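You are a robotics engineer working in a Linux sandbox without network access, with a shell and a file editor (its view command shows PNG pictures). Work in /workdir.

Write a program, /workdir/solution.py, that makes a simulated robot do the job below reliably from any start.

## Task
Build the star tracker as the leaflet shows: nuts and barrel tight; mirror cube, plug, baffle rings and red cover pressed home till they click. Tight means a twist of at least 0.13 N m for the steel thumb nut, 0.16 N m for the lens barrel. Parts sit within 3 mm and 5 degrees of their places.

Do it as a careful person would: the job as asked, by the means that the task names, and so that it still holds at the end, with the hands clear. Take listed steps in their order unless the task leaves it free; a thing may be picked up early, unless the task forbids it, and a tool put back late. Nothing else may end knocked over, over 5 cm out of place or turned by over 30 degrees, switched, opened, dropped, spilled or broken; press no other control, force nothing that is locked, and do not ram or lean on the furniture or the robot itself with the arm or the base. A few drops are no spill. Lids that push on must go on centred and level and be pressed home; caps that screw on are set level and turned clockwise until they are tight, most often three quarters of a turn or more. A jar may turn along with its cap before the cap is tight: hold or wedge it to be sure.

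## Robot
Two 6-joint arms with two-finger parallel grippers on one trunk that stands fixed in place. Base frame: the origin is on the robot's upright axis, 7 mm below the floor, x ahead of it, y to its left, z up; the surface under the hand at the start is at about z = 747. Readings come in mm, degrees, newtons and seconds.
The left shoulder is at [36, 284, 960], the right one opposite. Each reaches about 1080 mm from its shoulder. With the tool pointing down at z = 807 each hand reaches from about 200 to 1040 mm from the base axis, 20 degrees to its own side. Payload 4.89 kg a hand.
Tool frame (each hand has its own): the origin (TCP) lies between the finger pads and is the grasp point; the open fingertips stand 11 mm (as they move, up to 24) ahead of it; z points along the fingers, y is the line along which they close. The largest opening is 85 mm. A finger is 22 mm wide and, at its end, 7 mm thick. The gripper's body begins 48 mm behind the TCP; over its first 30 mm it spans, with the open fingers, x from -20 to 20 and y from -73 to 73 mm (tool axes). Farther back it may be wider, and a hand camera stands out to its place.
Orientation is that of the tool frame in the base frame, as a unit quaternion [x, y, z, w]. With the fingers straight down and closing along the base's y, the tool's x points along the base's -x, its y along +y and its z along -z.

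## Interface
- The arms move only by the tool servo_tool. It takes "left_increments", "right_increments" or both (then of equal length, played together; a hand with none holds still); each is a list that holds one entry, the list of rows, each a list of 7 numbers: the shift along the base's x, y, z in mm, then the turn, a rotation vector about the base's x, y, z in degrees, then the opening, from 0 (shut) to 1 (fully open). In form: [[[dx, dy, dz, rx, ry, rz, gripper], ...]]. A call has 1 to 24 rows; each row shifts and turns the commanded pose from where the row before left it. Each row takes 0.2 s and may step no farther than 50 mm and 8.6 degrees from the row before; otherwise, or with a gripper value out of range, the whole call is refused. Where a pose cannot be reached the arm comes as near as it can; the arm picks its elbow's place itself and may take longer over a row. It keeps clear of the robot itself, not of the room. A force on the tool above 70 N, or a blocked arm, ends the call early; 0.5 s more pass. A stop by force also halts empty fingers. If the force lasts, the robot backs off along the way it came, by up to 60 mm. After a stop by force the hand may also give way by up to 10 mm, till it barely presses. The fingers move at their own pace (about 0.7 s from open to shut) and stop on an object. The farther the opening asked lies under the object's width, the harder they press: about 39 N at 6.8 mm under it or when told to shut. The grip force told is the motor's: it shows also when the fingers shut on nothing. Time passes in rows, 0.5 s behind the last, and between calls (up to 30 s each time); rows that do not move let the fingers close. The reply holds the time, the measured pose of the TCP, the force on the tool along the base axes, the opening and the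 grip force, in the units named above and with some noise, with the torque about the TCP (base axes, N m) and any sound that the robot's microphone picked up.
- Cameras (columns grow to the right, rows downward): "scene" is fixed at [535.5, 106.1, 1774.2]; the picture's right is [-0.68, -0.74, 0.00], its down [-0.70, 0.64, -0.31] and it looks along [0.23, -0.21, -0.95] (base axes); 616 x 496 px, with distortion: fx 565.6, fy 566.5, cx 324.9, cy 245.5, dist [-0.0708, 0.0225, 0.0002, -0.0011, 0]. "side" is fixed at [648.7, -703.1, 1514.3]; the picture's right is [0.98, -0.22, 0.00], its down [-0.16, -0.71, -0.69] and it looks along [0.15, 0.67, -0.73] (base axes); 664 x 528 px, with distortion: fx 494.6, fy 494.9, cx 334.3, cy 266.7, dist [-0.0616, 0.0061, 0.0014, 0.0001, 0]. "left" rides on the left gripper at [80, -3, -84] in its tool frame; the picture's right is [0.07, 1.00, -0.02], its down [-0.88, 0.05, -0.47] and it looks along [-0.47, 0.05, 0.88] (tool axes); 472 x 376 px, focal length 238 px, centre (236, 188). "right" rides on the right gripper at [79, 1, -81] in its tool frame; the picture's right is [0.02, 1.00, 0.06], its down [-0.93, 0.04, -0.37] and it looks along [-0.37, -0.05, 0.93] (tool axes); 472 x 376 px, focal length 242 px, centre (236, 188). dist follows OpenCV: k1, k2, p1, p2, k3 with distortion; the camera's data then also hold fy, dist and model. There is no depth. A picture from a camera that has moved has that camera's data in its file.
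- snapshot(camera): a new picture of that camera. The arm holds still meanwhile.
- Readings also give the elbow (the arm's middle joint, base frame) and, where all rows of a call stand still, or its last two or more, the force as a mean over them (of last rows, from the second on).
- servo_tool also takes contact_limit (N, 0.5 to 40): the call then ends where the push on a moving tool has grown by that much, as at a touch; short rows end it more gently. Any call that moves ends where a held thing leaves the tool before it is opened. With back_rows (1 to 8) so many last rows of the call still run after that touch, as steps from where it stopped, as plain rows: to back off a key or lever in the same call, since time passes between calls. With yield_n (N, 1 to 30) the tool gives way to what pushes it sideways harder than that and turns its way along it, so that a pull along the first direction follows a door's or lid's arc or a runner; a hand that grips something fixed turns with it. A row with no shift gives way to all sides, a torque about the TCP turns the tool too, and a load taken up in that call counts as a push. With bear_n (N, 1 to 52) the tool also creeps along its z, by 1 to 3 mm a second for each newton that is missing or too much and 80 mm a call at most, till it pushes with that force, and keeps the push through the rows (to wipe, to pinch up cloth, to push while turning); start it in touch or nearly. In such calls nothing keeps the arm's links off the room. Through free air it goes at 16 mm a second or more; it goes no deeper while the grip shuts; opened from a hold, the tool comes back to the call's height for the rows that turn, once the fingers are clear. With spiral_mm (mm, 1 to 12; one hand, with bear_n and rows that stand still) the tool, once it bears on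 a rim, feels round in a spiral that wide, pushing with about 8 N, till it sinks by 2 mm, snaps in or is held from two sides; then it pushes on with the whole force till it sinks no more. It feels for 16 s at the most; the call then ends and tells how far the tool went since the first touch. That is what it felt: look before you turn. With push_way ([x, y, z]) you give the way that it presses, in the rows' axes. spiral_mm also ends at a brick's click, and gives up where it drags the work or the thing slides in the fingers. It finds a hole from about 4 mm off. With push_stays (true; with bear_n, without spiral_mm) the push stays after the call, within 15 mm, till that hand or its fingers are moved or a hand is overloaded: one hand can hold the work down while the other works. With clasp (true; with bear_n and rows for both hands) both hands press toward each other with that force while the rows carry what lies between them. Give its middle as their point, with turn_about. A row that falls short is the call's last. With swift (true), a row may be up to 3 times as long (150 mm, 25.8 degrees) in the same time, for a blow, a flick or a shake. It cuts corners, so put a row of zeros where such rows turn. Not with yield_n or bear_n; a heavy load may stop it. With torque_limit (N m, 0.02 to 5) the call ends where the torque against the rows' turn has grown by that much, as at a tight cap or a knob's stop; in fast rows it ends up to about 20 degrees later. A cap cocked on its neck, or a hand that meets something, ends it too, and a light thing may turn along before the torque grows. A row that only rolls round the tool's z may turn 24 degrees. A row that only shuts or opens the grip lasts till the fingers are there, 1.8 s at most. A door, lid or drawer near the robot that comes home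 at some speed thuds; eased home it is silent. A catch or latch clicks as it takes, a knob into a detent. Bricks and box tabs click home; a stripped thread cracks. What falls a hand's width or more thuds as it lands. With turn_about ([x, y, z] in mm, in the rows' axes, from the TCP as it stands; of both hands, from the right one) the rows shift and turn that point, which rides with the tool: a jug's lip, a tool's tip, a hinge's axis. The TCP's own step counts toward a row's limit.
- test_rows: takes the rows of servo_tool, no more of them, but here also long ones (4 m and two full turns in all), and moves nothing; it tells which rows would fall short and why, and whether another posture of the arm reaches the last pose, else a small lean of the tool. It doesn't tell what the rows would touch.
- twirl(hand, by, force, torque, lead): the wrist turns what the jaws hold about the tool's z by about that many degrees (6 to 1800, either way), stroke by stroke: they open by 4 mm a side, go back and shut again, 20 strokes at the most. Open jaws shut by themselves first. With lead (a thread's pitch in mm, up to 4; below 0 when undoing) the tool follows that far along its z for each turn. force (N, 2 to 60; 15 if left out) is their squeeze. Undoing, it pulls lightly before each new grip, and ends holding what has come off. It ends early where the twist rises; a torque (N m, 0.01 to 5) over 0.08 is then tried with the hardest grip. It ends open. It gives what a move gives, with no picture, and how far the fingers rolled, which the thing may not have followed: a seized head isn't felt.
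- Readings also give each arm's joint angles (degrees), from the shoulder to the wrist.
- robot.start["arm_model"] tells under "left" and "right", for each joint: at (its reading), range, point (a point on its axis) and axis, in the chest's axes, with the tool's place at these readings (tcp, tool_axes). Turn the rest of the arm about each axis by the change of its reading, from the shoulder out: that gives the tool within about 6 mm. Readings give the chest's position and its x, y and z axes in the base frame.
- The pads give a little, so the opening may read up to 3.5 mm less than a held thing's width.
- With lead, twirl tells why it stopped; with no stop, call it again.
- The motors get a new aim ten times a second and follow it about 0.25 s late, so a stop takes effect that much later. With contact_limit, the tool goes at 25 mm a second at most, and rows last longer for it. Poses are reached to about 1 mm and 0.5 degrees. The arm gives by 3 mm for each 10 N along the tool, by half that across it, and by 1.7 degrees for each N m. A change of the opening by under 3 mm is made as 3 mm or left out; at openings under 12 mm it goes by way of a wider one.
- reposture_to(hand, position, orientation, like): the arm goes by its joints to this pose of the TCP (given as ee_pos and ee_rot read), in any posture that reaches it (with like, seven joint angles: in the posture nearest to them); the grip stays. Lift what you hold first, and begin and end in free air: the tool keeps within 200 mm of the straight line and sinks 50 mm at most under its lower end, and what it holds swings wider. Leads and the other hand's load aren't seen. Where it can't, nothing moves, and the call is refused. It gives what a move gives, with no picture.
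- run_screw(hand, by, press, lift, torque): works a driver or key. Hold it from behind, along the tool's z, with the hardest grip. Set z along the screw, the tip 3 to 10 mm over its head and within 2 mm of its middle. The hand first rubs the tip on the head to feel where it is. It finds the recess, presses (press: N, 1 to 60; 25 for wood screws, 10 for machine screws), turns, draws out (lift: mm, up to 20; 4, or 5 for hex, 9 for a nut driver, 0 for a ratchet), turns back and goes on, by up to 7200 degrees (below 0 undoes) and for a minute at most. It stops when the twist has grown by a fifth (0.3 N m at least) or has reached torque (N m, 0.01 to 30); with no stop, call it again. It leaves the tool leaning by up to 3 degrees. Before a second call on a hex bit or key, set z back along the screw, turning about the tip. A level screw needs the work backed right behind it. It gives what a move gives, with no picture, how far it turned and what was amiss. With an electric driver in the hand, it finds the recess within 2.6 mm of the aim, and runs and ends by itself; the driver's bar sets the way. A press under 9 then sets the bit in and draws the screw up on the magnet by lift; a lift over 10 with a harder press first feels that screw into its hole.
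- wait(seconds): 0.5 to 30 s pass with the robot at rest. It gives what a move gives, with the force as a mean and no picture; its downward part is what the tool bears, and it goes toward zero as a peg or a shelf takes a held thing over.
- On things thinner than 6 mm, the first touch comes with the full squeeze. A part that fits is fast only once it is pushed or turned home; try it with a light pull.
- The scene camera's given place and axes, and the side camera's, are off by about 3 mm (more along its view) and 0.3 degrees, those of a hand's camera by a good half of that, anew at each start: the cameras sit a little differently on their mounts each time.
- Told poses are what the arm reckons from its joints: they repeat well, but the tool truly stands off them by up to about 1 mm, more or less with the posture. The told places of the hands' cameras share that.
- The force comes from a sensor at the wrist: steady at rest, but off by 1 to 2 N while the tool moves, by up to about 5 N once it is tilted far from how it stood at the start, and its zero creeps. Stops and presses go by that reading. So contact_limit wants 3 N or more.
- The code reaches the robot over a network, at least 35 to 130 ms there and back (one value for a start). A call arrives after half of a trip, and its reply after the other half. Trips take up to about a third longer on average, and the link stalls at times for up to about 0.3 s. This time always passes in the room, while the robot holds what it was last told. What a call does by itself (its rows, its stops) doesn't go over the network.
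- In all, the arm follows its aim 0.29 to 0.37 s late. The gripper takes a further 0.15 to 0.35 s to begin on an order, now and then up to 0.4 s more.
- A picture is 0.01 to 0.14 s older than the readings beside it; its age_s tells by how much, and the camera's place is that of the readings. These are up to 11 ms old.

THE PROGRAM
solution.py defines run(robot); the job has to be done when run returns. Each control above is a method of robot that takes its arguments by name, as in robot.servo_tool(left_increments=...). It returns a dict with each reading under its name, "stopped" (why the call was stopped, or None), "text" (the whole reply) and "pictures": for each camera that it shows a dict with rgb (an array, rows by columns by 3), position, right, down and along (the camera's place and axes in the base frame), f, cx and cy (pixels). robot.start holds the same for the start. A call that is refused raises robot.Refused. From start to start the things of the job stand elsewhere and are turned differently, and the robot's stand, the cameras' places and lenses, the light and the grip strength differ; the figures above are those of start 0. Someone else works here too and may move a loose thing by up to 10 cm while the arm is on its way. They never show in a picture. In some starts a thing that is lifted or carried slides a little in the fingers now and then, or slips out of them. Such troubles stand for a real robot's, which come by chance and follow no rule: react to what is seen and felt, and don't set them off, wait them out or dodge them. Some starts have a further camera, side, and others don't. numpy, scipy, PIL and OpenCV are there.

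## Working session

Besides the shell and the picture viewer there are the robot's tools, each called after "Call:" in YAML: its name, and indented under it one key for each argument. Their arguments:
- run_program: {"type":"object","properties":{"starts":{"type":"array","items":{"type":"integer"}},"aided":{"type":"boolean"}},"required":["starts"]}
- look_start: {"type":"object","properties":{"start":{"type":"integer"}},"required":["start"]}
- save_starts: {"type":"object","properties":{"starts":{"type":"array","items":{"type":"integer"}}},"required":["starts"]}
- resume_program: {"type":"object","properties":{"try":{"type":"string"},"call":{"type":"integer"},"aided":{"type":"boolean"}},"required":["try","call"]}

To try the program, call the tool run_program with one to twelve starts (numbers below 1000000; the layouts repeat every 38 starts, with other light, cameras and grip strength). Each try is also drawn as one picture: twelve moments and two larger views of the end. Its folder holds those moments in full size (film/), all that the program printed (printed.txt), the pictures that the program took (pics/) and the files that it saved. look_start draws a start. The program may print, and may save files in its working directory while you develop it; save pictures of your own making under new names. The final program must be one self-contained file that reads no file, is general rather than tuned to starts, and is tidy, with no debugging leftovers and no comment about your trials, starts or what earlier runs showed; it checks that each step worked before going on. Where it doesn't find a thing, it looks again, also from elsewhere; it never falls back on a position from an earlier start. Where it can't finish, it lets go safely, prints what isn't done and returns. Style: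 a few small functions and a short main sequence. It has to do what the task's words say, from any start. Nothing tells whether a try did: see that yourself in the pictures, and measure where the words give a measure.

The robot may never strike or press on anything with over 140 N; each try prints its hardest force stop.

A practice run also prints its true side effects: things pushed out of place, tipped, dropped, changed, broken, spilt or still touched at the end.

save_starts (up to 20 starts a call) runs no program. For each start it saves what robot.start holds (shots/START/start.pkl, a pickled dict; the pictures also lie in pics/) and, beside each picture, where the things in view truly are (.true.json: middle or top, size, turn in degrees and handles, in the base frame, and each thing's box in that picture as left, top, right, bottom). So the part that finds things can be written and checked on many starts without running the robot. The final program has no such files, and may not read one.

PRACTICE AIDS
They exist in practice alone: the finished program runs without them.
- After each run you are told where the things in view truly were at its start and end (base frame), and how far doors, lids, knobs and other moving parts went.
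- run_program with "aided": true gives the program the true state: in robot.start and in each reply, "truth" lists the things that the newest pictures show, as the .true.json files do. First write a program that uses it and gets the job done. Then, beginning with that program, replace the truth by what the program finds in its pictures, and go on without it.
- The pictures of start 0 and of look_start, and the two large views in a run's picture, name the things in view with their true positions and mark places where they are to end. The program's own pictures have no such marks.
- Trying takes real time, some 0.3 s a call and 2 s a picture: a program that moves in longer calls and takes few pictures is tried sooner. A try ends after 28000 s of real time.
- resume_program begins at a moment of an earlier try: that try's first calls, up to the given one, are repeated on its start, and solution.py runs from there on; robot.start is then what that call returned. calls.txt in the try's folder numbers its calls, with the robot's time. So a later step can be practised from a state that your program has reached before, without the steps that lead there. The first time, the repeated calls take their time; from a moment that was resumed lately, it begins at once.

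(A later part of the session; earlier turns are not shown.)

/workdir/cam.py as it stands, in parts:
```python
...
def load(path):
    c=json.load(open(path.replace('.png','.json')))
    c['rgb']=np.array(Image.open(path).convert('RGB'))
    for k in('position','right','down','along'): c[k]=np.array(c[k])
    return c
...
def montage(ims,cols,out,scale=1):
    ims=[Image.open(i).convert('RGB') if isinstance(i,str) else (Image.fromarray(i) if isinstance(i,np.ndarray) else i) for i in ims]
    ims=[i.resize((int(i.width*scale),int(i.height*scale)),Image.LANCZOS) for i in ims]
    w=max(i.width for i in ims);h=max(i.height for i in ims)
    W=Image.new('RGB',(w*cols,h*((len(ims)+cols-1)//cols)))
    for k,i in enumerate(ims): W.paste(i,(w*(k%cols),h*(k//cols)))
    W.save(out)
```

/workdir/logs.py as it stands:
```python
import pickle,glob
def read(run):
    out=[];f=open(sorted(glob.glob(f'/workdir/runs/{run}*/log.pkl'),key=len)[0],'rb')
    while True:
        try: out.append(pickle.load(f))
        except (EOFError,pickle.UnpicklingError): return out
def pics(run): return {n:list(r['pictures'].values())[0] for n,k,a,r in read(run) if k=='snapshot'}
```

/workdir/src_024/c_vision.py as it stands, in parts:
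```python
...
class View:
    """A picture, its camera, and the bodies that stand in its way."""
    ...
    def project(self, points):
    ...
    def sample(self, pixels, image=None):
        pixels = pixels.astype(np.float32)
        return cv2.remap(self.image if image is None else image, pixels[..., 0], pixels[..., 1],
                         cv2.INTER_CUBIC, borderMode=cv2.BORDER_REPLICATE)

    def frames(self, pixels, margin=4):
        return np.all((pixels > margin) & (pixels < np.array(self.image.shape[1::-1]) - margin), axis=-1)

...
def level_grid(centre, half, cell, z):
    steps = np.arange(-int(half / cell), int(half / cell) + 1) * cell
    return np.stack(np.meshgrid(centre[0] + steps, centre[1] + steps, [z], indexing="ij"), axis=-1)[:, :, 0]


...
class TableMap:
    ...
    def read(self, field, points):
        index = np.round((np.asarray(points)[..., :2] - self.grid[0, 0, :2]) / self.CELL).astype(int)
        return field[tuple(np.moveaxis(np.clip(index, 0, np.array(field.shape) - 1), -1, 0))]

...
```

```bash
cd /workdir && cat src/a_motion.py; cat t18.py; cat dev.py; cat mk.sh; cat harness.py
```

```text
"""Builds the star tracker with two arms, guided by the hand cameras and by touch."""
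from collections import namedtuple
from itertools import product

import cv2
import numpy as np
from scipy import ndimage
from scipy.optimize import linear_sum_assignment
from scipy.spatial.transform import Rotation as Rot

UP = np.array([0.0, 0.0, 1.0])
DOWN = Rot.from_quat([0, 1, 0, 0])
STILL = [0.0] * 6
FULL_OPENING = 85.0
ROUGH_TABLE, ROUGH_SCALE = 742.0, 0.96  # first guesses only; both are measured
SURE = 0.45  # the score from which a close view counts as showing a part
ATTEMPTS = 10
CRUISE = 105.0  # at this height over the table an empty hand clears any loose part
WRIST_ROOM = 95.0  # the wrist stays this far above the TCP, and so off the table
AROUND = np.array([[0, 0, 0], [4, 0, 0], [-4, 0, 0], [0, 4, 0], [0, -4, 0]], float)
WIDE_SPANS = (8, 6, 4, 3, 2, 1.5)  # how many pixels away an edge is looked for, round by round
ANY_ATTITUDE = dict(shift=(4, 4, 4), tilt=(12, 12, 12), spans=(8, *WIDE_SPANS))
SNUG, TIGHT = 0.1, 0.21  # twists in N m at which the quick and the slow strokes end
GIVE = 0.45  # mm by which the commanded pose runs ahead of the tool for each newton of a press
CREEP = 0.08  # the share of that by which an arm that presses down creeps outward


class Trouble(Exception):
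    """A step did not work."""


def wrap(angle, period=360.0):
    return (angle + period / 2) % period - period / 2


def turn(yaw):
    return Rot.from_euler("z", yaw, degrees=True)


def heading(yaw):
    return np.array([np.cos(np.radians(yaw)), np.sin(np.radians(yaw)), 0.0])


def unit(vector):
    return vector / (np.linalg.norm(vector) + 1e-9)


def slant(way):
    """The angle between a unit vector and the upright."""
    return float(np.degrees(np.arccos(np.clip(way[2], -1, 1))))


def level_distance(a, b):
    return np.linalg.norm((a - b)[..., :2], axis=-1)


def tool(yaw, pitch=0.0):
    """Fingers down and camera behind the heading `yaw`; pitch swings the fingers forward."""
    return turn(yaw) * Rot.from_euler("y", -pitch, degrees=True) * DOWN


def tip_lead(opening):
    """How far the fingertips stand ahead of the TCP."""
    return float(np.interp(opening, [0, 17, 34, 51, 68, 85], [23.8, 24.1, 23.0, 20.9, 16.7, 11.0]))


class Arm:
    """One arm, moved by absolute poses."""

    def __init__(self, robot, name):
        self.robot, self.name, self.reply = robot, name, robot.start
        model = robot.start["arm_model"][name]
        joints = np.array(model["point"] + [model["tcp"]])
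        self.shoulder = joints[0] + robot.start["chest position"]
        across = np.array(model["axis"][1])
        self.side_step = (joints[5] - joints[0]) @ across
        self.wrist, self.hand = np.abs(np.array(model["axis"][5:]) @ (joints[7] - joints[5]))
        links = np.diff(joints[2:5], axis=0)
        self.length = np.linalg.norm(links - np.outer(links @ across, across), axis=1).sum()
        self.opening, self.strain, self.clicks = FULL_OPENING, np.zeros(3), 0

    pos = property(lambda self: np.array(self.reply[self.name + "_ee_pos"]))
    rot = property(lambda self: Rot.from_quat(self.reply[self.name + "_ee_rot"]))
    force = property(lambda self: np.array(self.reply[self.name + "_ft_force"]))
    torque = property(lambda self: np.array(self.reply[self.name + "_ft_torque"]))
    outward = property(lambda self: heading(self.posture(self.pos, self.rot)[1]))
    yaw = property(lambda self: self.lean_and_yaw(self.pos, self.rot)[3])
    width = property(lambda self: self.reply[self.name + "_grip_width"])

    def posture(self, pos, rot):
        """The arm's spare reach (mm), its bearing and the wrist's roll (degrees) at a pose."""
        x, _, z = rot.as_matrix().T
        wrist = pos - self.hand * z - self.shoulder
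        bearing = np.degrees(np.arctan2(wrist[1], wrist[0])
                             - np.arcsin(self.side_step / np.hypot(*wrist[:2])))
        ahead = np.cross(z, heading(bearing + 90))
        ahead /= np.linalg.norm(ahead)
        end = wrist - self.wrist * ahead
        roll = np.degrees(np.arctan2(np.cross(ahead, x) @ z, -ahead @ x))
        spare = self.length - np.hypot(end @ heading(bearing), end[2])
        return spare if (end + self.shoulder - pos)[2] > WRIST_ROOM else -np.inf, bearing, roll

    def reaches(self, pos, rot, spare=8.0):
        room, _, roll = self.posture(np.asarray(pos, float), rot)
        return room >= spare and abs(roll) < 168

    def lean_and_yaw(self, pos, rot):
        """Splits an orientation into a lean and a yaw within the wrist's range."""
        lean = Rot.align_vectors([rot.apply(UP)], [-UP])[0]
        yaw = (lean.inv() * rot * DOWN.inv()).as_rotvec(degrees=True)[2]
        bearing = self.posture(pos, rot)[1]
        return np.r_[lean.as_rotvec(degrees=True), bearing + wrap(yaw - bearing)]

    def poses_between(self, start, end, step, swing=8.0):
        """Evenly spaced poses that follow `start` and lead to `end`."""
        first, last = (np.r_[pos, self.lean_and_yaw(pos, rot)] for pos, rot in (start, end))
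        change = last - first
        count = int(max(np.linalg.norm(change[:3]) / step, (np.linalg.norm(change[3:6]) + abs(change[6])) / swing))
        return [(way[:3], Rot.from_rotvec(way[3:6], degrees=True) * tool(way[6]))
                for way in np.linspace(first, last, count + 2)[1:]]

    def rows_through(self, goals, step):
        poses = [(self.pos, self.rot)]
        for goal in goals:
            poses += self.poses_between(poses[-1], goal, step, 8.3)
        return [[*(pos - start), *(rot * before.inv()).as_rotvec(degrees=True)]
                for (start, before), (pos, rot) in zip(poses, poses[1:])]

    def play(self, rows, **options):
        """Plays rows at the present opening; gives the reason if they were stopped."""
        if np.any(rows) and self.strain.any():
            rows, self.strain = [[*-self.strain, 0, 0, 0]] + rows, np.zeros(3)
        rows = [[float(v) for v in row] + [min(1.0, self.opening / FULL_OPENING)] for row in rows]
        for i in range(0, len(rows), 24):
            try:
                self.reply = self.robot.servo_tool(**{self.name + "_increments": [rows[i:i + 24]]}, **options)
            except self.robot.Refused as refusal:
                raise Trouble(f"a move was refused: {refusal}") from None
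            heard = str(self.reply.get("heard"))
            self.clicks += heard.count("snap") + heard.count("click") - heard.count("pop")  # a pop undoes a click
            if self.reply["stopped"] or "out of reach" in self.reply["text"]:
                break
        return self.reply["stopped"]

    def follow(self, goals, step=40.0):
        stopped = self.play(self.rows_through(goals, step))
        if stopped or np.linalg.norm(self.pos - goals[-1][0]) > 15:
            raise Trouble(f"the {self.name} arm fell short: {stopped or 'out of reach'}")

    def move(self, pos, rot=None, step=40.0):
        self.follow([(pos, self.rot if rot is None else rot)], step)

    def touch(self, shift, limit=4.0, step=3.0):
        """Goes gently until the tool meets something; tells whether it did."""
        return bool(self.play(self.rows_through([(self.pos + shift, self.rot)], step), contact_limit=limit))

    def press(self, force, way=None, shift=np.zeros(3), **options):
        """Pushes with a force, straight down or along `way`, and keeps pushing until the next move."""
        way, self.strain = unit(-UP - CREEP * self.outward) if way is None else way, np.zeros(3)
        rows = [[*shift, 0, 0, 0]] + [STILL] * 5
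        relaxed = self.play(rows, bear_n=force, push_way=[float(v) for v in way], **options)
        self.strain = (0 if relaxed or options else GIVE * force) * way

    def relax(self):
        """Takes back what is left of a press."""
        strain, self.strain = self.strain, np.zeros(3)
        if strain.any():
            self.play([[*-strain, 0, 0, 0]])

    def roll(self, angle, rate, **options):
        """Turns the upright tool anticlockwise, at most `rate` degrees a row."""
        count = int(abs(angle) / rate) + 1
        return self.play([[0, 0, 0, 0, 0, angle / count]] * count, **options)

    def jaws(self, opening):
        self.opening = float(opening)
        self.play([STILL])
exec(open('dev.py').read())
from multiprocessing import Pool
cv2.setNumThreads(1)
def one(d):
    run=d.split('/')[1]; L=read(run)
    class R: start=L[0][3]
    b=Bench(R); snaps=[(n,a['camera'],r['pictures'][a['camera']]) for n,k,a,r in L[:14] if k=='snapshot']
    b.photograph=lambda:TableMap(View(snaps[0][2],b.scene_trim),b.table+8); b.travel=lambda *a:None
    v=state(run,snaps[1][0])[2]
    for h in b.hands: h.view=lambda:v
    log=[]; bf=globals()['best_fit']
    def spy(*a,**k):
        r=bf(*a,**k)
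        if 'shift' in k: log.append(f'{r[0]:.2f}/{r[1].lean:.1f}')
        return r
    globals()['best_fit']=spy
    try: sight_housing(b)
    except Trouble as t: log.append(str(t))
    globals()['best_fit']=bf
    return run[-2:]+' '+' '.join(log)
print(' | '.join(Pool(2).map(one,sorted(glob.glob('runs/01[679]*')))))
"""common dev prelude: exec(open('dev.py').read())"""
import sys,json,glob
exec(''.join(open(f).read() for f in sorted(glob.glob('/workdir/src/*.py')))+open('/workdir/harness.py').read())
from cam import load,montage
from logs import read
FITLOG=()
def state(run,n):
    """bench at the last checkpoint before call n, hands at call n, and the view of call n"""
    global REC
    d=sorted(glob.glob(f'/workdir/runs/{run}*'),key=len)[0]; L=read(run)
    k=max(m for m in (int(f.split('state')[-1][:-4]) for f in glob.glob(d+'/state*.pkl')) if m<=n)
    b=Loader(open(f'{d}/state{k}.pkl','rb')).load()[2]; v=h=None
    for m,kind,a,r in L:
        if m>n: break
        for g in b.hands:
            if g.name+'_increments' in a: g.reply=r
        if kind=='snapshot':
            h=next((g for g in b.hands if g.name==a['camera']),None); p=r['pictures'][a['camera']]
            v=View(p,h.trim,[Body(gripper_shape(h.width),h.pos,h.rot)]) if h else View(p,b.scene_trim)
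    return b,h,v
def overlay(v,bodies,half=40,k=6,centre=None):
    c=np.round(v.project(bodies[0].pos if centre is None else centre)).astype(int); M=np.array([[k,0,k*(half-c[0])],[0,k,k*(half-c[1])]],float)
    im=cv2.warpAffine(np.array(v.picture['rgb'],np.uint8),M,(2*half*k,2*half*k),flags=cv2.INTER_CUBIC)
    for B in bodies:
        P=B.at(B.shape.edges(B.local(v.eye),1.5)[0]); P=P[v.sees(P)]
        for q in v.project(P): cv2.circle(im,tuple((M@[*q,1]).astype(int)),1,(255,0,255),-1)
    return im
if os.path.exists('/workdir/v/b.png'): os.remove('/workdir/v/b.png')
#!/bin/bash
# usage: mk.sh [final | "python lines such as RESUME='/workdir/runs/x/state9.pkl'; UNTIL='plug'"]
cd /workdir
cat src/*.py > solution.py
if [ "$1" != final ]; then cat harness.py >> solution.py; echo "$1" >> solution.py; fi
python3 -m py_compile solution.py

# ---- practice harness
import pickle, os, time, sys, io, traceback
np.set_printoptions(precision=1,suppress=True,linewidth=170)
class Recorder:
    def __init__(s,robot,n=0,log=True):
        s.r,s.n,s.start,s.Refused,s.clock=robot,n,robot.start,robot.Refused,0
        s.f=open('log.pkl' if log else os.devnull,'wb'); pickle.dump((n,'start',{},robot.start),s.f)
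    def __getattr__(s,k):
        def call(**a):
            r=getattr(s.r,k)(**a); s.n+=1; s.clock=r.get('clock',s.clock)
            pickle.dump((s.n,k,a,r),s.f); s.f.flush()
            if r.get('heard'): say('HEARD',r['heard'])
            return r
        return call
REC=None
def say(*a): print(f'[{REC.n} {REC.clock:.0f}s]' if REC else '',*a)
def short(x):
    if isinstance(x,Part): return x.name
    if isinstance(x,Grasp): return f'{x.hand.name} c{x.cost:.1f} {x.pos} {x.hand.lean_and_yaw(x.pos,x.rot)[[0,1,3]]} o{x.opening-x.width:.0f} {x.ready}'
    if isinstance(x,Body): return f'{x.pos}/{x.yaw:.1f}'+(f'/L{x.lean:.0f}' if x.lean>0.5 else '')
    if isinstance(x,Shape): return next((p.name for p in STEPS if p.shape is x),'H')
    if isinstance(x,Hand): return f'{x.name[0]}{x.pos}w{x.width}'
    if isinstance(x,float): return f'{x:.2f}'
    if isinstance(x,tuple): return ' '.join(map(short,x))
    return str(x) if isinstance(x,(str,int,bool,np.ndarray)) else ''
def trace(owner,name,when=lambda *a,**k:True,extra=lambda *a,**k:''):
    f=owner[name] if isinstance(owner,dict) else getattr(owner,name)
    def g(*a,**k):
        r=f(*a,**k)
        if when(*a,**k): say(name,short(a),k or '','->',short(r),extra(*a,**k))
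        return r
    owner.__setitem__(name,g) if isinstance(owner,dict) else setattr(owner,name,g)
_fit=fit
def fit(body,views,*a,**k):
    p,r=body.pos.copy(),body.rot; s=_fit(body,views,*a,**k); who=sys._getframe(1).f_code.co_name
    if who in FITLOG: say('fit',who,short(body),'d',body.pos-p,(body.rot*r.inv()).as_rotvec(degrees=True),f'sup {s:.2f}',(views[0].trim[:3],body.scale) if who in('calibrate',) else '')
    return s
FITLOG=('calibrate','take_housing','check_load')
_best_fit=best_fit
def best_fit(body,*a,**k):
    s,B=_best_fit(body,*a,**k); who=sys._getframe(1).f_code.co_name
    if FITLOG and who in('check_load','check_housing','map_parts','sight_housing'): say('best',who,short(B),'d',B.pos-body.pos,(B.rot*body.rot.inv()).as_rotvec(degrees=True),f'sup {s:.2f}')
    return s,B
def traces():
    G=globals()
    for n in ('plan_grasp','seize','press_home','work_place','set_down','feel_height','line_up','dip'): trace(G,n)
    trace(Bench,'spot',lambda s,sh,v,n,slack:slack>10); trace(Arm,'press',extra=lambda s,*a,**k:f'{s.force} {s.reply[s.name+"_ft_torque"]}'); trace(Arm,'roll',lambda s,a,r,**k:k and (s.reply['stopped'] or r<10),lambda s,*a,**k:(s.reply[s.name+'_ft_torque'][2],s.reply[s.name+'_joint angles'][-1]))
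    trace(Bench,'examine')
    trace(Bench,'survey',extra=lambda s,m:{p.name:short(s.bodies.get(p.name)) for p in STEPS})
class Saver(pickle.Pickler):
    def persistent_id(s,o):
        if isinstance(o,Recorder): return ('robot',0)
        if isinstance(o,type) and globals().get(o.__name__) is o: return ('class',o.__name__)
        for i,p in enumerate([HOUSING]+STEPS):
            if o is p: return ('part',i)
            if o is p.shape: return ('shape',i)
class Loader(pickle.Unpickler):
    def persistent_load(s,k):
        return REC if k[0]=='robot' else globals()[k[1]] if k[0]=='class' else ([HOUSING]+STEPS)[k[1]] if k[0]=='part' else ([HOUSING]+STEPS)[k[1]].shape
_run,_attempt=run,attempt
def attempt(bench,step,*a):
    global RESUME
    key=a[0].name if a else step.__name__
    if RESUME:
        n,at,b=Loader(open(RESUME,'rb')).load()
        if at!=key: return True
        bench.__dict__.update(b.__dict__); REC.n=n; RESUME=None
    say('=====',key,time.strftime('%H:%M:%S'),f'cpu {time.process_time():.0f}')
    if LIVE: Saver(open(f'state{REC.n}.pkl','wb')).dump((REC.n,key,bench))
    if key==UNTIL: raise SystemExit
    return _attempt(bench,step,*a)
def run(robot):
    global REC
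    REC=Recorder(robot,log=LIVE); traces(); out=sys.stdout
    if LIVE: sys.stdout=open('out.txt','w',buffering=1)
    try: _run(REC)
    except SystemExit: pass
    except Exception: print(traceback.format_exc(limit=-2))
    finally:
        sys.stdout=out
        if LIVE: print(''.join(l.replace('Trying again: the ','').replace('arm fell short: stopped in','').split(';')[0].rstrip()[:150]+' | ' for l in open('out.txt') if not l.startswith('['))[-900:])
LIVE=True; UNTIL=None; RESUME=None
```

```bash
cd /workdir && cat src/e_handling.py
```

```text
# ---------------------------------------------------------------- picking up and setting down

Grasp = namedtuple("Grasp", "cost hand pos rot width opening ready")
HOVER = 42.0
# Pitches of the tool in a part's frame: to stand it up from its side, to shift it so, to tip it off its head.
SIDEWAYS, ACROSS, BACKWARDS = -60, -90, -145
PITCHES = (0, -12, 12, -22, 22, -32, 32, -42, SIDEWAYS, ACROSS, BACKWARDS)


def grip_pose(body, grip, yaw, pitch):
    """The tool's pose for a grip; a pitched finger takes the part with its lower corner."""
    rot, angle = body.rot * tool(yaw - body.yaw, pitch), np.radians(pitch)
    contact = body.at([grip.x, 0, grip.tip + 5 * abs(np.sin(angle))])
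    pad = np.array([0, 0, -2] if pitch in (SIDEWAYS, ACROSS) else [6 * np.sign(np.sin(2 * angle)), 0, 0])
    return contact - rot.apply(pad + tip_lead(grip.width * body.scale) * UP), rot


def fitters(bench, part):
    """The hands that can fit a part."""
    if part is HOUSING:
        return bench.hands
    over = bench.housing.at(part.seat) + (part.entry + part.grips[0].tip + 50) * UP
    return bench.hands[:1] if part is PLUG else [hand for hand in bench.hands if hand.reaches(over, DOWN, 4)]


def plan_grasp(bench, part):
    """The best way to take a part; `ready` tells whether it can be fitted from that grasp."""
    body, grasps = bench.bodies[part.name], []
    for pitch, hand, grip in product(PITCHES, bench.hands, part.grips):
        ready = pitch == 0 and body.upright and grip is part.grips[0] and hand in fitters(bench, part)
        base = (12 * (not ready) + 12 * (pitch == ACROSS) + abs(pitch) / 10 + max(0, pitch) / 10
                + 2 * (grip is not part.grips[0]) + 2 * hand.resting)
        if any(grasp.cost < base for grasp in grasps):
            continue
        for yaw in bool(grip.period) * body.yaw + grip.yaw + np.arange(0, 360, grip.period or 15):
            (pos, rot), width = grip_pose(body, grip, yaw, pitch), grip.width * body.scale
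            sunk = bench.floor(body.middle) + 0.5 - (pos + rot.apply(gripper_points(width)))[:, 2].min()
            pos, lean = pos + max(0, sunk) * UP, slant(rot.apply(-UP))
            if lean > 45 or sunk > 3 or not hand.reaches(pos, rot) or not hand.reaches(pos + HOVER * UP, rot, 4):
                continue
            spare, _, roll = hand.posture(pos, rot)
            effort = (abs(roll) / 150 + (rot * hand.rot.inv()).magnitude() / 3 + max(0, 25 - spare) / 10
                      + lean / 10 + 3 * max(0, sunk) + 30 * abs(rot.apply([0, 1, 0])[2]))
            snags = sum(level_distance(p, pos) < 12 and abs(r.apply([0, 1, 0]) @ rot.apply([0, 1, 0])) > 0.9
                        for p, r in bench.snags)
            for slack in (12, 6):
                room = bench.clearance(pos + rot.apply(gripper_points(width + slack, width)), part.name)
                cost = base + effort + 15 * snags + (12 - slack) / 3 + max(0, 5 - room) + 8 * max(0, 1.5 - room)
                grasps.append(Grasp(cost, hand, pos, rot, width, width + slack, ready))
    if not grasps:
        bench.lose(part, body.pos)
        raise Trouble(f"the {part.name} is out of reach")
    return min(grasps, key=lambda grasp: grasp.cost)


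def approach(bench, part):
    """Brings a hand over a part and measures it from there; gives the grasp."""
    if part.name not in bench.bodies:
        bench.find(part)
    grasp = plan_grasp(bench, part)
    for looks_left in (2, 1, 0):
        hand = grasp.hand
        bench.park(but=hand)
        hand.opening = min(FULL_OPENING, grasp.width + 45)
        bench.travel(hand, grasp.pos + HOVER * UP, grasp.rot)
        if looks_left and bench.bodies[part.name].upright:
            bench.inspect(hand.view(), part)
            grasp = plan_grasp(bench, part)
        if grasp.hand is hand and (grasp.rot * hand.rot.inv()).magnitude() < 0.6:
            break
    return grasp


def seize(bench, part, body, grasp, tolerance=3.0):
    """Lowers the fingers round a part and grips it."""
    hand = grasp.hand
    over = body.skin[:, 2].max() + 6 + tip_lead(0) - grasp.pos[2]
    hand.opening = grasp.opening
    bench.lose(part, body.pos)
    hand.move(grasp.pos + min(HOVER, over + 12) * UP, grasp.rot, 15)
    hand.move(grasp.pos + min(HOVER, over) * UP, grasp.rot, 15)
    hand.touch(grasp.pos - hand.pos, 5, 4)
    bench.snags.append((grasp.pos, grasp.rot))
    if hand.pos[2] > grasp.pos[2] + 2:
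        raise Trouble(f"the fingers met something beside the {part.name}")
    hand.jaws(0)
    if abs(hand.width - grasp.width) > tolerance:
        raise Trouble(f"the fingers missed the {part.name}")
    bench.snags.pop()
    if grasp.ready and not part.shape.period:
        body.rot = turn(hand.yaw)
    hand.part, hand.load, hand.squeezed = part, body.relative_to(hand.pos, hand.rot), hand.width
    if grasp.ready:
        hand.load.pos[1], hand.load.rot = 0, DOWN.inv() * turn(90 * round((180 - hand.load.yaw) / 90))
    return hand


def lift(hand):
    hand.move(hand.pos + 20 * UP, step=8)
    if not hand.has_load():
        raise Trouble(f"the {hand.part.name} slipped out")


def landing_pose(hand, spot, yaw):
    """The tool's pose with its load on a spot: upright, or on its side if it is not held by its top end."""
    if hand.grip_pitch < 75:
        return hand.pose_for(spot, turn(yaw))
    rot = tool(yaw, 90 - hand.grip_pitch)
    load = hand.load.carried(spot, rot)
    return 2 * spot - np.r_[load.middle[:2], load.skin[:, 2].min()], rot


def set_down(bench, hand, spot, yaw):
    part, (pos, rot) = hand.part, landing_pose(hand, spot, yaw)
    bench.travel(hand, pos + 14 * UP, rot)
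    hand.touch(-20 * UP)
    if not hand.has_load():
        raise Trouble(f"the {part.name} slipped out")
    bench.bodies[part.name], hand.part = Body(hand.load.shape, spot, turn(yaw), bench.scale), None
    if hand.held.lean > 30:
        bench.lose(part, spot)
    hand.jaws(hand.width + 12)
    hand.move(hand.pos + 30 * UP, step=15)


def free_spots(bench):
    """Places on the table or on a tray's floor, each with its distance from the nearest thing."""
    spots = bench.map.grid[::6, ::6].reshape(-1, 3)
    spots = spots[(bench.map.read(bench.map.to_edge, spots) > 50) & (bench.map.read(bench.map.to_leaflet, spots) > 90)]
    gaps = [body.gaps(spots)[0].min(axis=0) for body in bench.trays + list(bench.bodies.values())]
    return spots, np.min(gaps + [bench.map.read(bench.map.to_edge, spots)], axis=0)


def put_aside(bench, hand):
    """Sets the load down where an upright hand can take it to its seat."""
    part, takers = hand.part, fitters(bench, hand.part) or [hand]
    spots, room = free_spots(bench)
    need = max(hand.load.shape.radius + 8, part.grips[0].width / 2 + 24)
    order = np.argsort(level_distance(spots, hand.pos) + 20 * np.maximum(0, need + 6 - room))
    yaws = sorted(range(0, 360, 30), key=lambda yaw: (landing_pose(hand, hand.pos, yaw)[1] * hand.rot.inv()).magnitude())
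    for spot, yaw in product(spots[order], yaws):
        spot = np.r_[spot[:2], bench.floor(spot)]
        angles = (yaw * (part is PLUG), 0) if hand.grip_pitch < 75 else (yaw, 90 + SIDEWAYS)
        again = grip_pose(Body(part.shape, spot, turn(yaw), bench.scale), part.grips[0], *angles)
        pos, rot = landing_pose(hand, spot, yaw)
        if any(taker.reaches(again[0] + HOVER * UP, again[1], 30) and abs(taker.posture(*again)[2]) < 140 for taker in takers) \
                and hand.reaches(pos, rot, 20) and hand.reaches(pos + HOVER * UP, rot, 20) \
                and bench.clearance(pos + rot.apply(gripper_points(hand.width + 14))) > 4:
            set_down(bench, hand, spot, yaw)
            return spot
    raise Trouble(f"no room to set the {part.name} down")


def fetch(bench, part):
    """Takes a part in the grasp that it is fitted from; gives the hand."""
    for _ in range(4):
        grasp = approach(bench, part)
        hand = seize(bench, part, bench.bodies[part.name], grasp)
        lift(hand)
        if grasp.ready:
            return hand
        put_aside(bench, hand)
    raise Trouble(f"no upright grasp on the {part.name}")


# ---------------------------------------------------------------- setting up

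def backing_pose(housing, gap):
    """Where the right hand's fingertips back the wall opposite the plug."""
    rot = tool(housing.yaw - 90, 25)
    return housing.at([PLUG.seat[0], 28 + gap, 25]) - rot.apply([-11, 0, tip_lead(24)]), rot


def place_merit(bench, body):
    """How well a pose suits the housing: clear all round, and if possible in reach of both hands."""
    outline = body.at(1.03 * body.shape.solids[0].rim(10)[0])
    edge = bench.map.read(bench.map.to_edge, outline).min()
    gap, backing = min(edge, bench.clearance(outline)), backing_pose(body, 8)
    if gap < 2 or not bench.hands[1].reaches(backing[0] + HOVER * UP, backing[1], 25):
        return -np.inf
    plugging = body.at([PLUG.seat[0], -70, 42]), tool(body.yaw + 90)
    room = min(bench.clearance(pos + rot.apply(gripper_points(40))) for pos, rot in (backing, plugging))
    reach = min(hand.posture(body.pos + height * UP, DOWN)[0] for hand, height in zip(bench.hands, (170, 235)))
    return (min(gap, 20) + 0.15 * min(edge, 70) + 0.4 * min(reach, 70) + 30 * (reach > 10) + 2 * min(room, 8)
            - 0.1 * abs(wrap(body.yaw - 180)))


def work_place(bench):
    """The best pose for the housing with its socket towards the left hand."""
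    spots, room = free_spots(bench)
    spots = [np.r_[spot[:2], bench.table] for spot in spots[room > 46]
             if all(level_distance(spot, hand.shoulder) < 1060 for hand in bench.hands)]
    spots = [spot for spot in spots if bench.floor(spot) == bench.table and bench.hands[0].reaches(spot + 170 * UP, DOWN, 10)
             and any(hand.reaches(spot + 235 * UP, DOWN, 10) for hand in bench.hands)]
    places = [Body(HOUSING.shape, spot, turn(yaw), bench.scale) for spot, yaw in product(spots, range(135, 226, 15))]
    merit, place = best_offer((place_merit(bench, place), place) for place in places)
    if place is None or merit == -np.inf:
        raise Trouble("no place for the housing that both hands reach")
    return place


def sight_housing(bench):
    """Finds the housing in the scene and measures it from close by; gives the place it was seen from."""
    table_map = bench.photograph()
    _, body = best_offer(table_map.find(HOUSING.shape, bench.table, bench.scale, 12))
    if body is None:
        raise Trouble("the housing cannot be seen")
    bench.bodies[HOUSING.name] = body
    if not bench.surveyed:
        bench.map, bench.trays = table_map, table_map.trays(body)
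    grasp = plan_grasp(bench, HOUSING)
    grasp.hand.opening = FULL_OPENING
    bench.travel(grasp.hand, grasp.pos + (1.3 + 0.5 * bench.surveyed) * HOVER * UP, grasp.rot)
    view = grasp.hand.view()
    _, seen = best_offer(bench.spot(HOUSING.shape, view, body.pos + rise * UP, 35) for rise in range(-24, 33, 8))
    support, seen = best_fit(seen or body, view, np.outer((-6, -3, 0, 3, 6), UP), shift=(3, 3, 5), spans=WIDE_SPANS)
    if bench.surveyed:  # it has been carried, and may have slipped and come to lean on something
        spots = level_grid(body.pos, 36, 4, bench.table + 2).reshape(-1, 3)
        offers = [best_fit(guess, view, **ANY_ATTITUDE)
                  for guess in [*search_tumbled(HOUSING.shape, [view], spots, bench.scale, 12), seen]]
        support, seen = best_fit(best_offer(offers)[1], view, np.outer((-6, -3, 0, 3, 6), UP), **ANY_ATTITUDE)
    if support < 0.6:
        raise Trouble("the housing is not where it seemed to be")
    bench.bodies[HOUSING.name] = seen
    return view.eye


def take_housing(bench):
    grasp = plan_grasp(bench, HOUSING)
    bench.park(but=grasp.hand)
    bench.travel(grasp.hand, grasp.pos + HOVER * UP, grasp.rot)
    return seize(bench, HOUSING, bench.housing, grasp._replace(opening=74), tolerance=7)


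def gauge_scale(bench, hand, eye):
    """The gripped housing's width gives the parts' scale, and so its distance from the eye and the table's height."""
    bench.scale, body = hand.width / HOUSING.grips[0].width, hand.held
    body = Body(body.shape, eye + (body.pos - eye) * bench.scale / body.scale, body.rot, bench.scale)
    bench.table, hand.load = body.pos[2], body.relative_to(hand.pos, hand.rot)


def map_parts(bench, housing):
    """Corrects the scene camera by the housing's measured place, then finds the trays and the parts."""
    view = bench.map.view
    _, seen = best_offer(search(housing.shape, view, [housing.pos], 40, bench.table, bench.scale, 1.5))
    if seen is None or best_fit(seen, view)[0] < SURE:
        raise Trouble("the housing has been moved")
    bench.scene_trim[:3] += view.told_axes @ (housing.pos - seen.pos)
    if level_distance(housing.pos, seen.pos) > 16:
        raise Trouble("the housing may have been moved")
    bench.map = TableMap(view, bench.table + 8)
    bench.bodies[HOUSING.name], bench.trays = housing, bench.map.trays(housing)
    bench.survey(bench.map)
    del bench.bodies[HOUSING.name]


def check_housing(bench, view):
    """Measures the housing anew; tells whether the view shows it clearly."""
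    def measured(guess):
        return best_fit(guess, view, np.vstack([AROUND, 2.2 * AROUND[1:]]), spans=WIDE_SPANS)

    support, seen = measured(bench.housing)
    if support < 0.65:
        guesses = search(seen.shape, view, [bench.housing.pos], 110, bench.table, bench.scale, 1.6, 3)
        support, seen = best_offer([(support, seen)] + [measured(guess) for _, guess in guesses])
    if support > 0.55:
        bench.bodies[HOUSING.name] = seen
    return support > 0.55


def feel_height(bench, hand):
    """Touches the housing's top to learn the table's height."""
    top = bench.housing.at([0, 0, 40]) + tip_lead(40) * UP
    hand.opening = 39 * bench.scale
    bench.travel(hand, top + 10 * UP, tool(bench.housing.yaw + 180))
    if not hand.touch(-20 * UP, step=2):
        raise Trouble("the housing is not under the fingers")
    rise = hand.pos[2] - top[2]
    bench.table += rise
    for body in bench.trays + list(bench.bodies.values()):
        body.pos[2] += rise


def calibrate(bench, hand):
    """Looks at the housing from all round to learn how the hand's camera sits."""
    views = bench.look_round(hand, bench.housing.pos, (105, 150, 105, 130))
    if fit(bench.housing, views, trim=(1.7, 1.7, 2.5, 0.003, 0.003, 0.003), spans=(12, 10, 8, 6, 5, 4, 3, 2, 2, 1.5)) < 0.65:
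        hand.trim[:] = 0
        raise Trouble("the views of the housing disagree")


def set_up(bench):
    """Finds all parts, stands the housing where both hands can work, and calibrates."""
    eye = sight_housing(bench)
    hand = take_housing(bench)
    if not bench.surveyed:
        gauge_scale(bench, hand, eye)
        map_parts(bench, hand.held)
    place = work_place(bench)
    lift(hand)
    set_down(bench, hand, place.pos, place.yaw)
    hand.move(hand.pos + 20 * UP)
    if not check_housing(bench, hand.view()):
        raise Trouble("the housing is not where it was set down")
    feel_height(bench, hand)
    for hand in sorted(bench.hands, key=lambda hand: hand.name == "left"):
        calibrate(bench, hand)
```

```bash
cd /workdir && cat > t30.py <<'EOF'
exec(open('dev.py').read())
import pickle
items=[]
for f in sorted(glob.glob('shots/*/start.pkl'),key=lambda f:int(f.split('/')[1])):
    s=pickle.load(open(f,'rb')); items.append((f.split('/')[1],s))
seen={i for i,_ in items}
for d in sorted(glob.glob('runs/*/log.pkl')):
    n=d.split('/')[1].split('start')[-1].strip('_')
    if n in seen: continue
    try: s=pickle.load(open(d,'rb'))
    except Exception as e: continue
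    if s[0]!=0 or 'scene' not in s[3].get('pictures',{}): continue
    seen.add(n); items.append((n,s[3]))
print(len(items),[i for i,_ in items][-70:])
pickle.dump([(n,s['pictures']) for n,s in items],open('allstarts.pkl','wb'))
EOF
python3 t30.py; ls runs | tail -3
```

```text
107 ['37', '38', '39', '126', '1000', '1001', '1002', '1003', '1004', '1005', '1006', '1007', '1008', '1009', '1010', '1011', '1012', '1013', '1014', '1015', '1016', '1017', '1018', '54', '55', '57', '58', '59', '60', '61', '63', '64', '65', '66', '40', '41', '42', '43', '44', '45', '46', '47', '48', '49', '50', '51', '52', '114', '115', '116', '117', '118', '119', '120', '121', '122', '123', '124', '128', '125', '127', '129', '130', '131', '132', '133', '134', '135', '136', '137']
024_start135
024_start136
024_start137
```

```bash
cd /workdir && cat > t31.py <<'EOF'
exec(open('dev.py').read())
import pickle
items=pickle.load(open('allstarts.pkl','rb'))
rows=[]
for n,p in items:
  for cam in ('scene','side'):
    if cam not in p: continue
    v=View(p[cam]); grid=level_grid((840,0),900,1.8,748)[260:-260]; px=v.project(grid); ok=v.frames(px,1)
    im=np.clip(v.sample(px),0,255); r,g,b=cv2.split(np.log(cv2.GaussianBlur(im,(0,0),1.0)+1))
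    tint=np.dstack([r-g,1.6*(b-g)])
    reg=ok&(grid[...,0]>700)&(grid[...,0]<1200)&(abs(grid[...,1])<700)
    H,xe,ye=np.histogram2d(*tint[reg].T,bins=60,range=[[-1.5,1.5]]*2); H=ndimage.gaussian_filter(H,1)
    i,j=np.unravel_index(H.argmax(),H.shape); mode=np.array([xe[i]+.025,ye[j]+.025])
    sel=ok&(r<g-0.2)&(b<g+0.15)
    old=np.median(tint[sel],axis=0) if sel.any() else np.array([9,9.])
    rows.append((n,cam,mode,old,np.median(tint[reg],axis=0),np.mean(np.linalg.norm(tint[reg]-mode,axis=-1)<0.15)))
np.set_printoptions(precision=2)
rows.sort(key=lambda r:r[2][0])
for r in rows[:6]+rows[-16:]: print(*r[:5],round(r[5],2))
print(np.percentile([r[2][1] for r in rows],[0,5,50,95,100]), min(r[5] for r in rows))
D=dict(items)
ims=[cv2.resize(np.array(D[r[0]][r[1]]['rgb'],np.uint8),(462,372)) for r in rows[:2]+rows[-4:]]
montage(ims,3,'v/b.png',1)
EOF
python3 t31.py
```

```text
24 side [-0.57 -0.47] [-0.57 -0.49] [-0.55 -0.47] 0.55
118 scene [-0.57 -0.52] [-0.58 -0.5 ] [-0.57 -0.48] 0.52
23 scene [-0.52 -0.52] [-0.5  -0.53] [-0.49 -0.51] 0.57
31 scene [-0.52 -0.07] [-0.55 -0.08] [-0.53 -0.07] 0.54
15 side [-0.47 -0.12] [-0.49 -0.15] [-0.48 -0.14] 0.62
16 scene [-0.47 -0.67] [-0.46 -0.69] [-0.45 -0.68] 0.59
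132 scene [-0.23 -0.27] [-0.21 -0.28] [-0.21 -0.27] 0.51
134 scene [-0.23 -0.77] [-0.22 -0.75] [-0.21 -0.74] 0.6
134 side [-0.23 -0.52] [-0.25 -0.51] [-0.24 -0.49] 0.58
137 side [-0.23 -0.23] [-0.23 -0.24] [-0.22 -0.15] 0.47
1003 scene [-0.17 -0.17] [-0.25  0.21] [-0.15 -0.19] 0.67
1009 side [-0.17 -0.47] [-0.25  0.01] [-0.17 -0.44] 0.49
55 scene [-0.17 -0.12] [-0.21 -0.12] [-0.19 -0.11] 0.63
48 side [-0.17 -0.23] [-0.21 -0.25] [-0.17 -0.22] 0.54
125 scene [-0.17 -0.23] [-0.2  -0.25] [-0.19 -0.23] 0.61
133 scene [-0.17 -0.32] [-0.23  0.16] [-0.17 -0.32] 0.55
135 side [-0.17 -0.17] [-0.21 -0.17] [-0.19 -0.12] 0.48
126 scene [-0.12 -0.47] [-0.29  0.15] [-0.14 -0.47] 0.55
126 side [-0.12 -0.32] [-0.25  0.02] [-0.13 -0.29] 0.54
1013 side [-0.12 -0.17] [-0.24  0.09] [-0.14 -0.18] 0.59
1010 side [-0.07 -0.52] [-0.58 -1.21] [-0.05 -0.51] 0.6
116 side [-0.02 -0.07] [-0.45 -0.27] [-0.08 -0.13] 0.49
[-0.77 -0.52 -0.27 -0.07 -0.02] 0.3292677835497319
```

View /workdir/v/b.png

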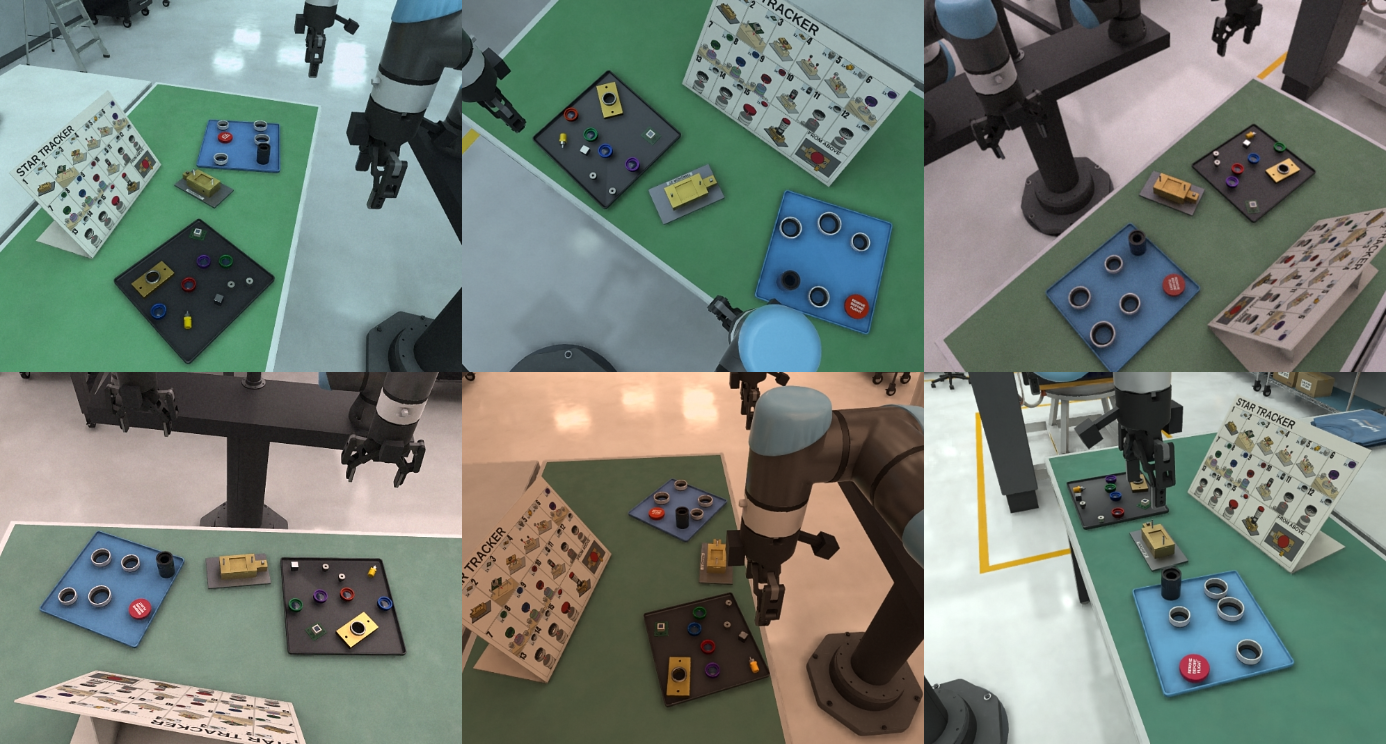

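```bash
cd /workdir && cat > t31.py <<'EOF'
exec(open('dev.py').read())
import pickle
items=pickle.load(open('allstarts.pkl','rb'))
def balance(picture):
    rgb=np.asarray(picture['rgb'],float).reshape(-1,3); rgb=rgb[rgb.max(axis=1)<253]
    white=np.median(rgb[rgb.min(axis=1)>=np.percentile(rgb.min(axis=1),85)],axis=0)
    return white.mean()/white
rows=[]
for n,p in items:
  for cam in ('scene','side'):
    if cam not in p: continue
    v=View(p[cam]); grid=level_grid((840,0),900,1.8,748)[260:-260]; px=v.project(grid); ok=v.frames(px,1)
    im=np.clip(v.sample(px)*balance(p[cam]),0,255); r,g,b=cv2.split(np.log(cv2.GaussianBlur(im,(0,0),1.0)+1))
    tint=np.dstack([r-g,1.6*(b-g)])
    sel=ok&(r<g-0.15)&(b<g)
    old=np.median(tint[sel],axis=0) if sel.any() else np.array([9,9.])
    rows.append((n,cam,old,balance(p[cam]),sel.sum()))
np.set_printoptions(precision=2)
rows.sort(key=lambda r:r[2][0])
for r in rows[:4]+rows[-6:]: print(*r)
print(np.percentile([r[2][1] for r in rows],[0,5,50,95,100]), min(r[4] for r in rows))
D=dict(items)
H=sorted(((n,c,balance(p[c])) for n,p in items for c in('left','right')),key=lambda r:r[2][0]/r[2][2])
for r in H[:3]+H[-2:]: print(*r)
ims=[]
for r in H[:2]+H[-1:]: ims.append(np.array(D[r[0]][r[1]]['rgb'],np.uint8))
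for r in H[:2]+H[-1:]: ims.append(np.clip(D[r[0]][r[1]]['rgb']*r[2],0,255).astype(np.uint8))
montage(ims,3,'v/b.png',1)
EOF
python3 t31.py
```

```text
20 scene [-0.48 -0.23] [0.97 0.98 1.06] 149582
118 scene [-0.47 -0.49] [1.08 0.96 0.97] 112620
29 side [-0.46 -0.42] [0.99 0.97 1.05] 147122
116 scene [-0.46 -0.2 ] [1.02 1.   0.98] 149594
1009 scene [-0.23 -0.24] [0.95 0.97 1.09] 140174
1009 side [-0.22 -0.31] [0.95 0.98 1.08] 136138
45 side [-0.22 -0.16] [1.01 0.95 1.04] 124608
126 side [-0.22 -0.35] [0.96 1.04 1.01] 117445
1012 scene [-0.2  -0.22] [1.03 0.97 1.01] 143401
1003 scene [-0.19 -0.19] [0.98 1.01 1.01] 144456
[-0.55 -0.44 -0.25 -0.11 -0.04] 76012
7 right [0.87 1.   1.17]
134 left [0.87 1.03 1.13]
13 right [0.91 0.97 1.15]
123 right [1.07 1.02 0.92]
41 right [1.12 0.98 0.93]
```

View /workdir/v/b.png

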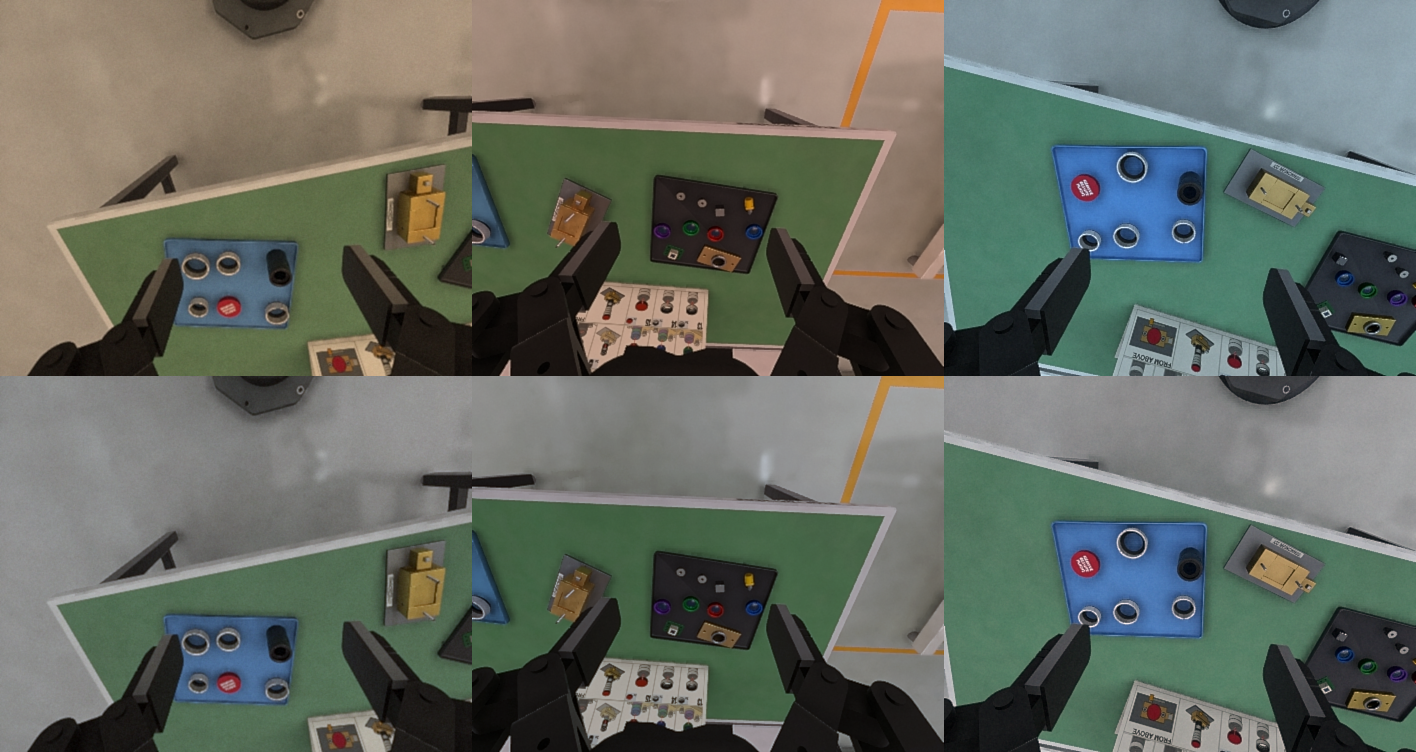

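```bash
cd /workdir && cat > t32.py <<'EOF'
exec(open('dev.py').read())
def balance(picture):
    rgb=np.asarray(picture['rgb'],float).reshape(-1,3); rgb=rgb[rgb.max(axis=1)<253]
    white=np.median(rgb[rgb.min(axis=1)>=np.percentile(rgb.min(axis=1),85)],axis=0)
    return white.mean()/white
L=read('024_start134'); p0=L[0][3]['pictures']['left']; g=balance(p0)
ims=[]
np.set_printoptions(precision=2)
P=[(0,p0)]+[(n,r['pictures']['left']) for n,k,a,r in L if k=='snapshot' and a['camera']=='left']
for n,p in P[::2]:
    a=np.asarray(p['rgb'],float); c=a[-25:,60:140].reshape(-1,3).mean(0); print(n,c.mean().round(1),c/c.mean(),end=' | ')
for n,p in P[::max(1,len(P)//6)][:6]: ims.append(np.clip(p['rgb']*g,0,255).astype(np.uint8))
montage(ims,3,'v/b.png',1)
EOF
python3 t32.py
```

```text
0 43.8 [1.19 0.97 0.84] | 49 29.0 [1.16 0.96 0.88] | 53 35.0 [1.01 0.99 1.  ] | 58 35.5 [1.13 1.05 0.81] | 76 34.3 [1.13 1.09 0.79] | 100 32.2 [1.1  1.08 0.83] | 120 38.2 [1.21 0.98 0.81] | 174 42.5 [1.19 0.98 0.83] | 236 41.2 [1.19 0.98 0.83] | 261 41.1 [1.19 0.98 0.83] | 283 32.9 [1.09 1.09 0.82] | 303 34.5 [1.18 0.99 0.83] | 323 35.4 [1.16 1.   0.85] | 343 30.4 [1.2  0.98 0.82] | 
```

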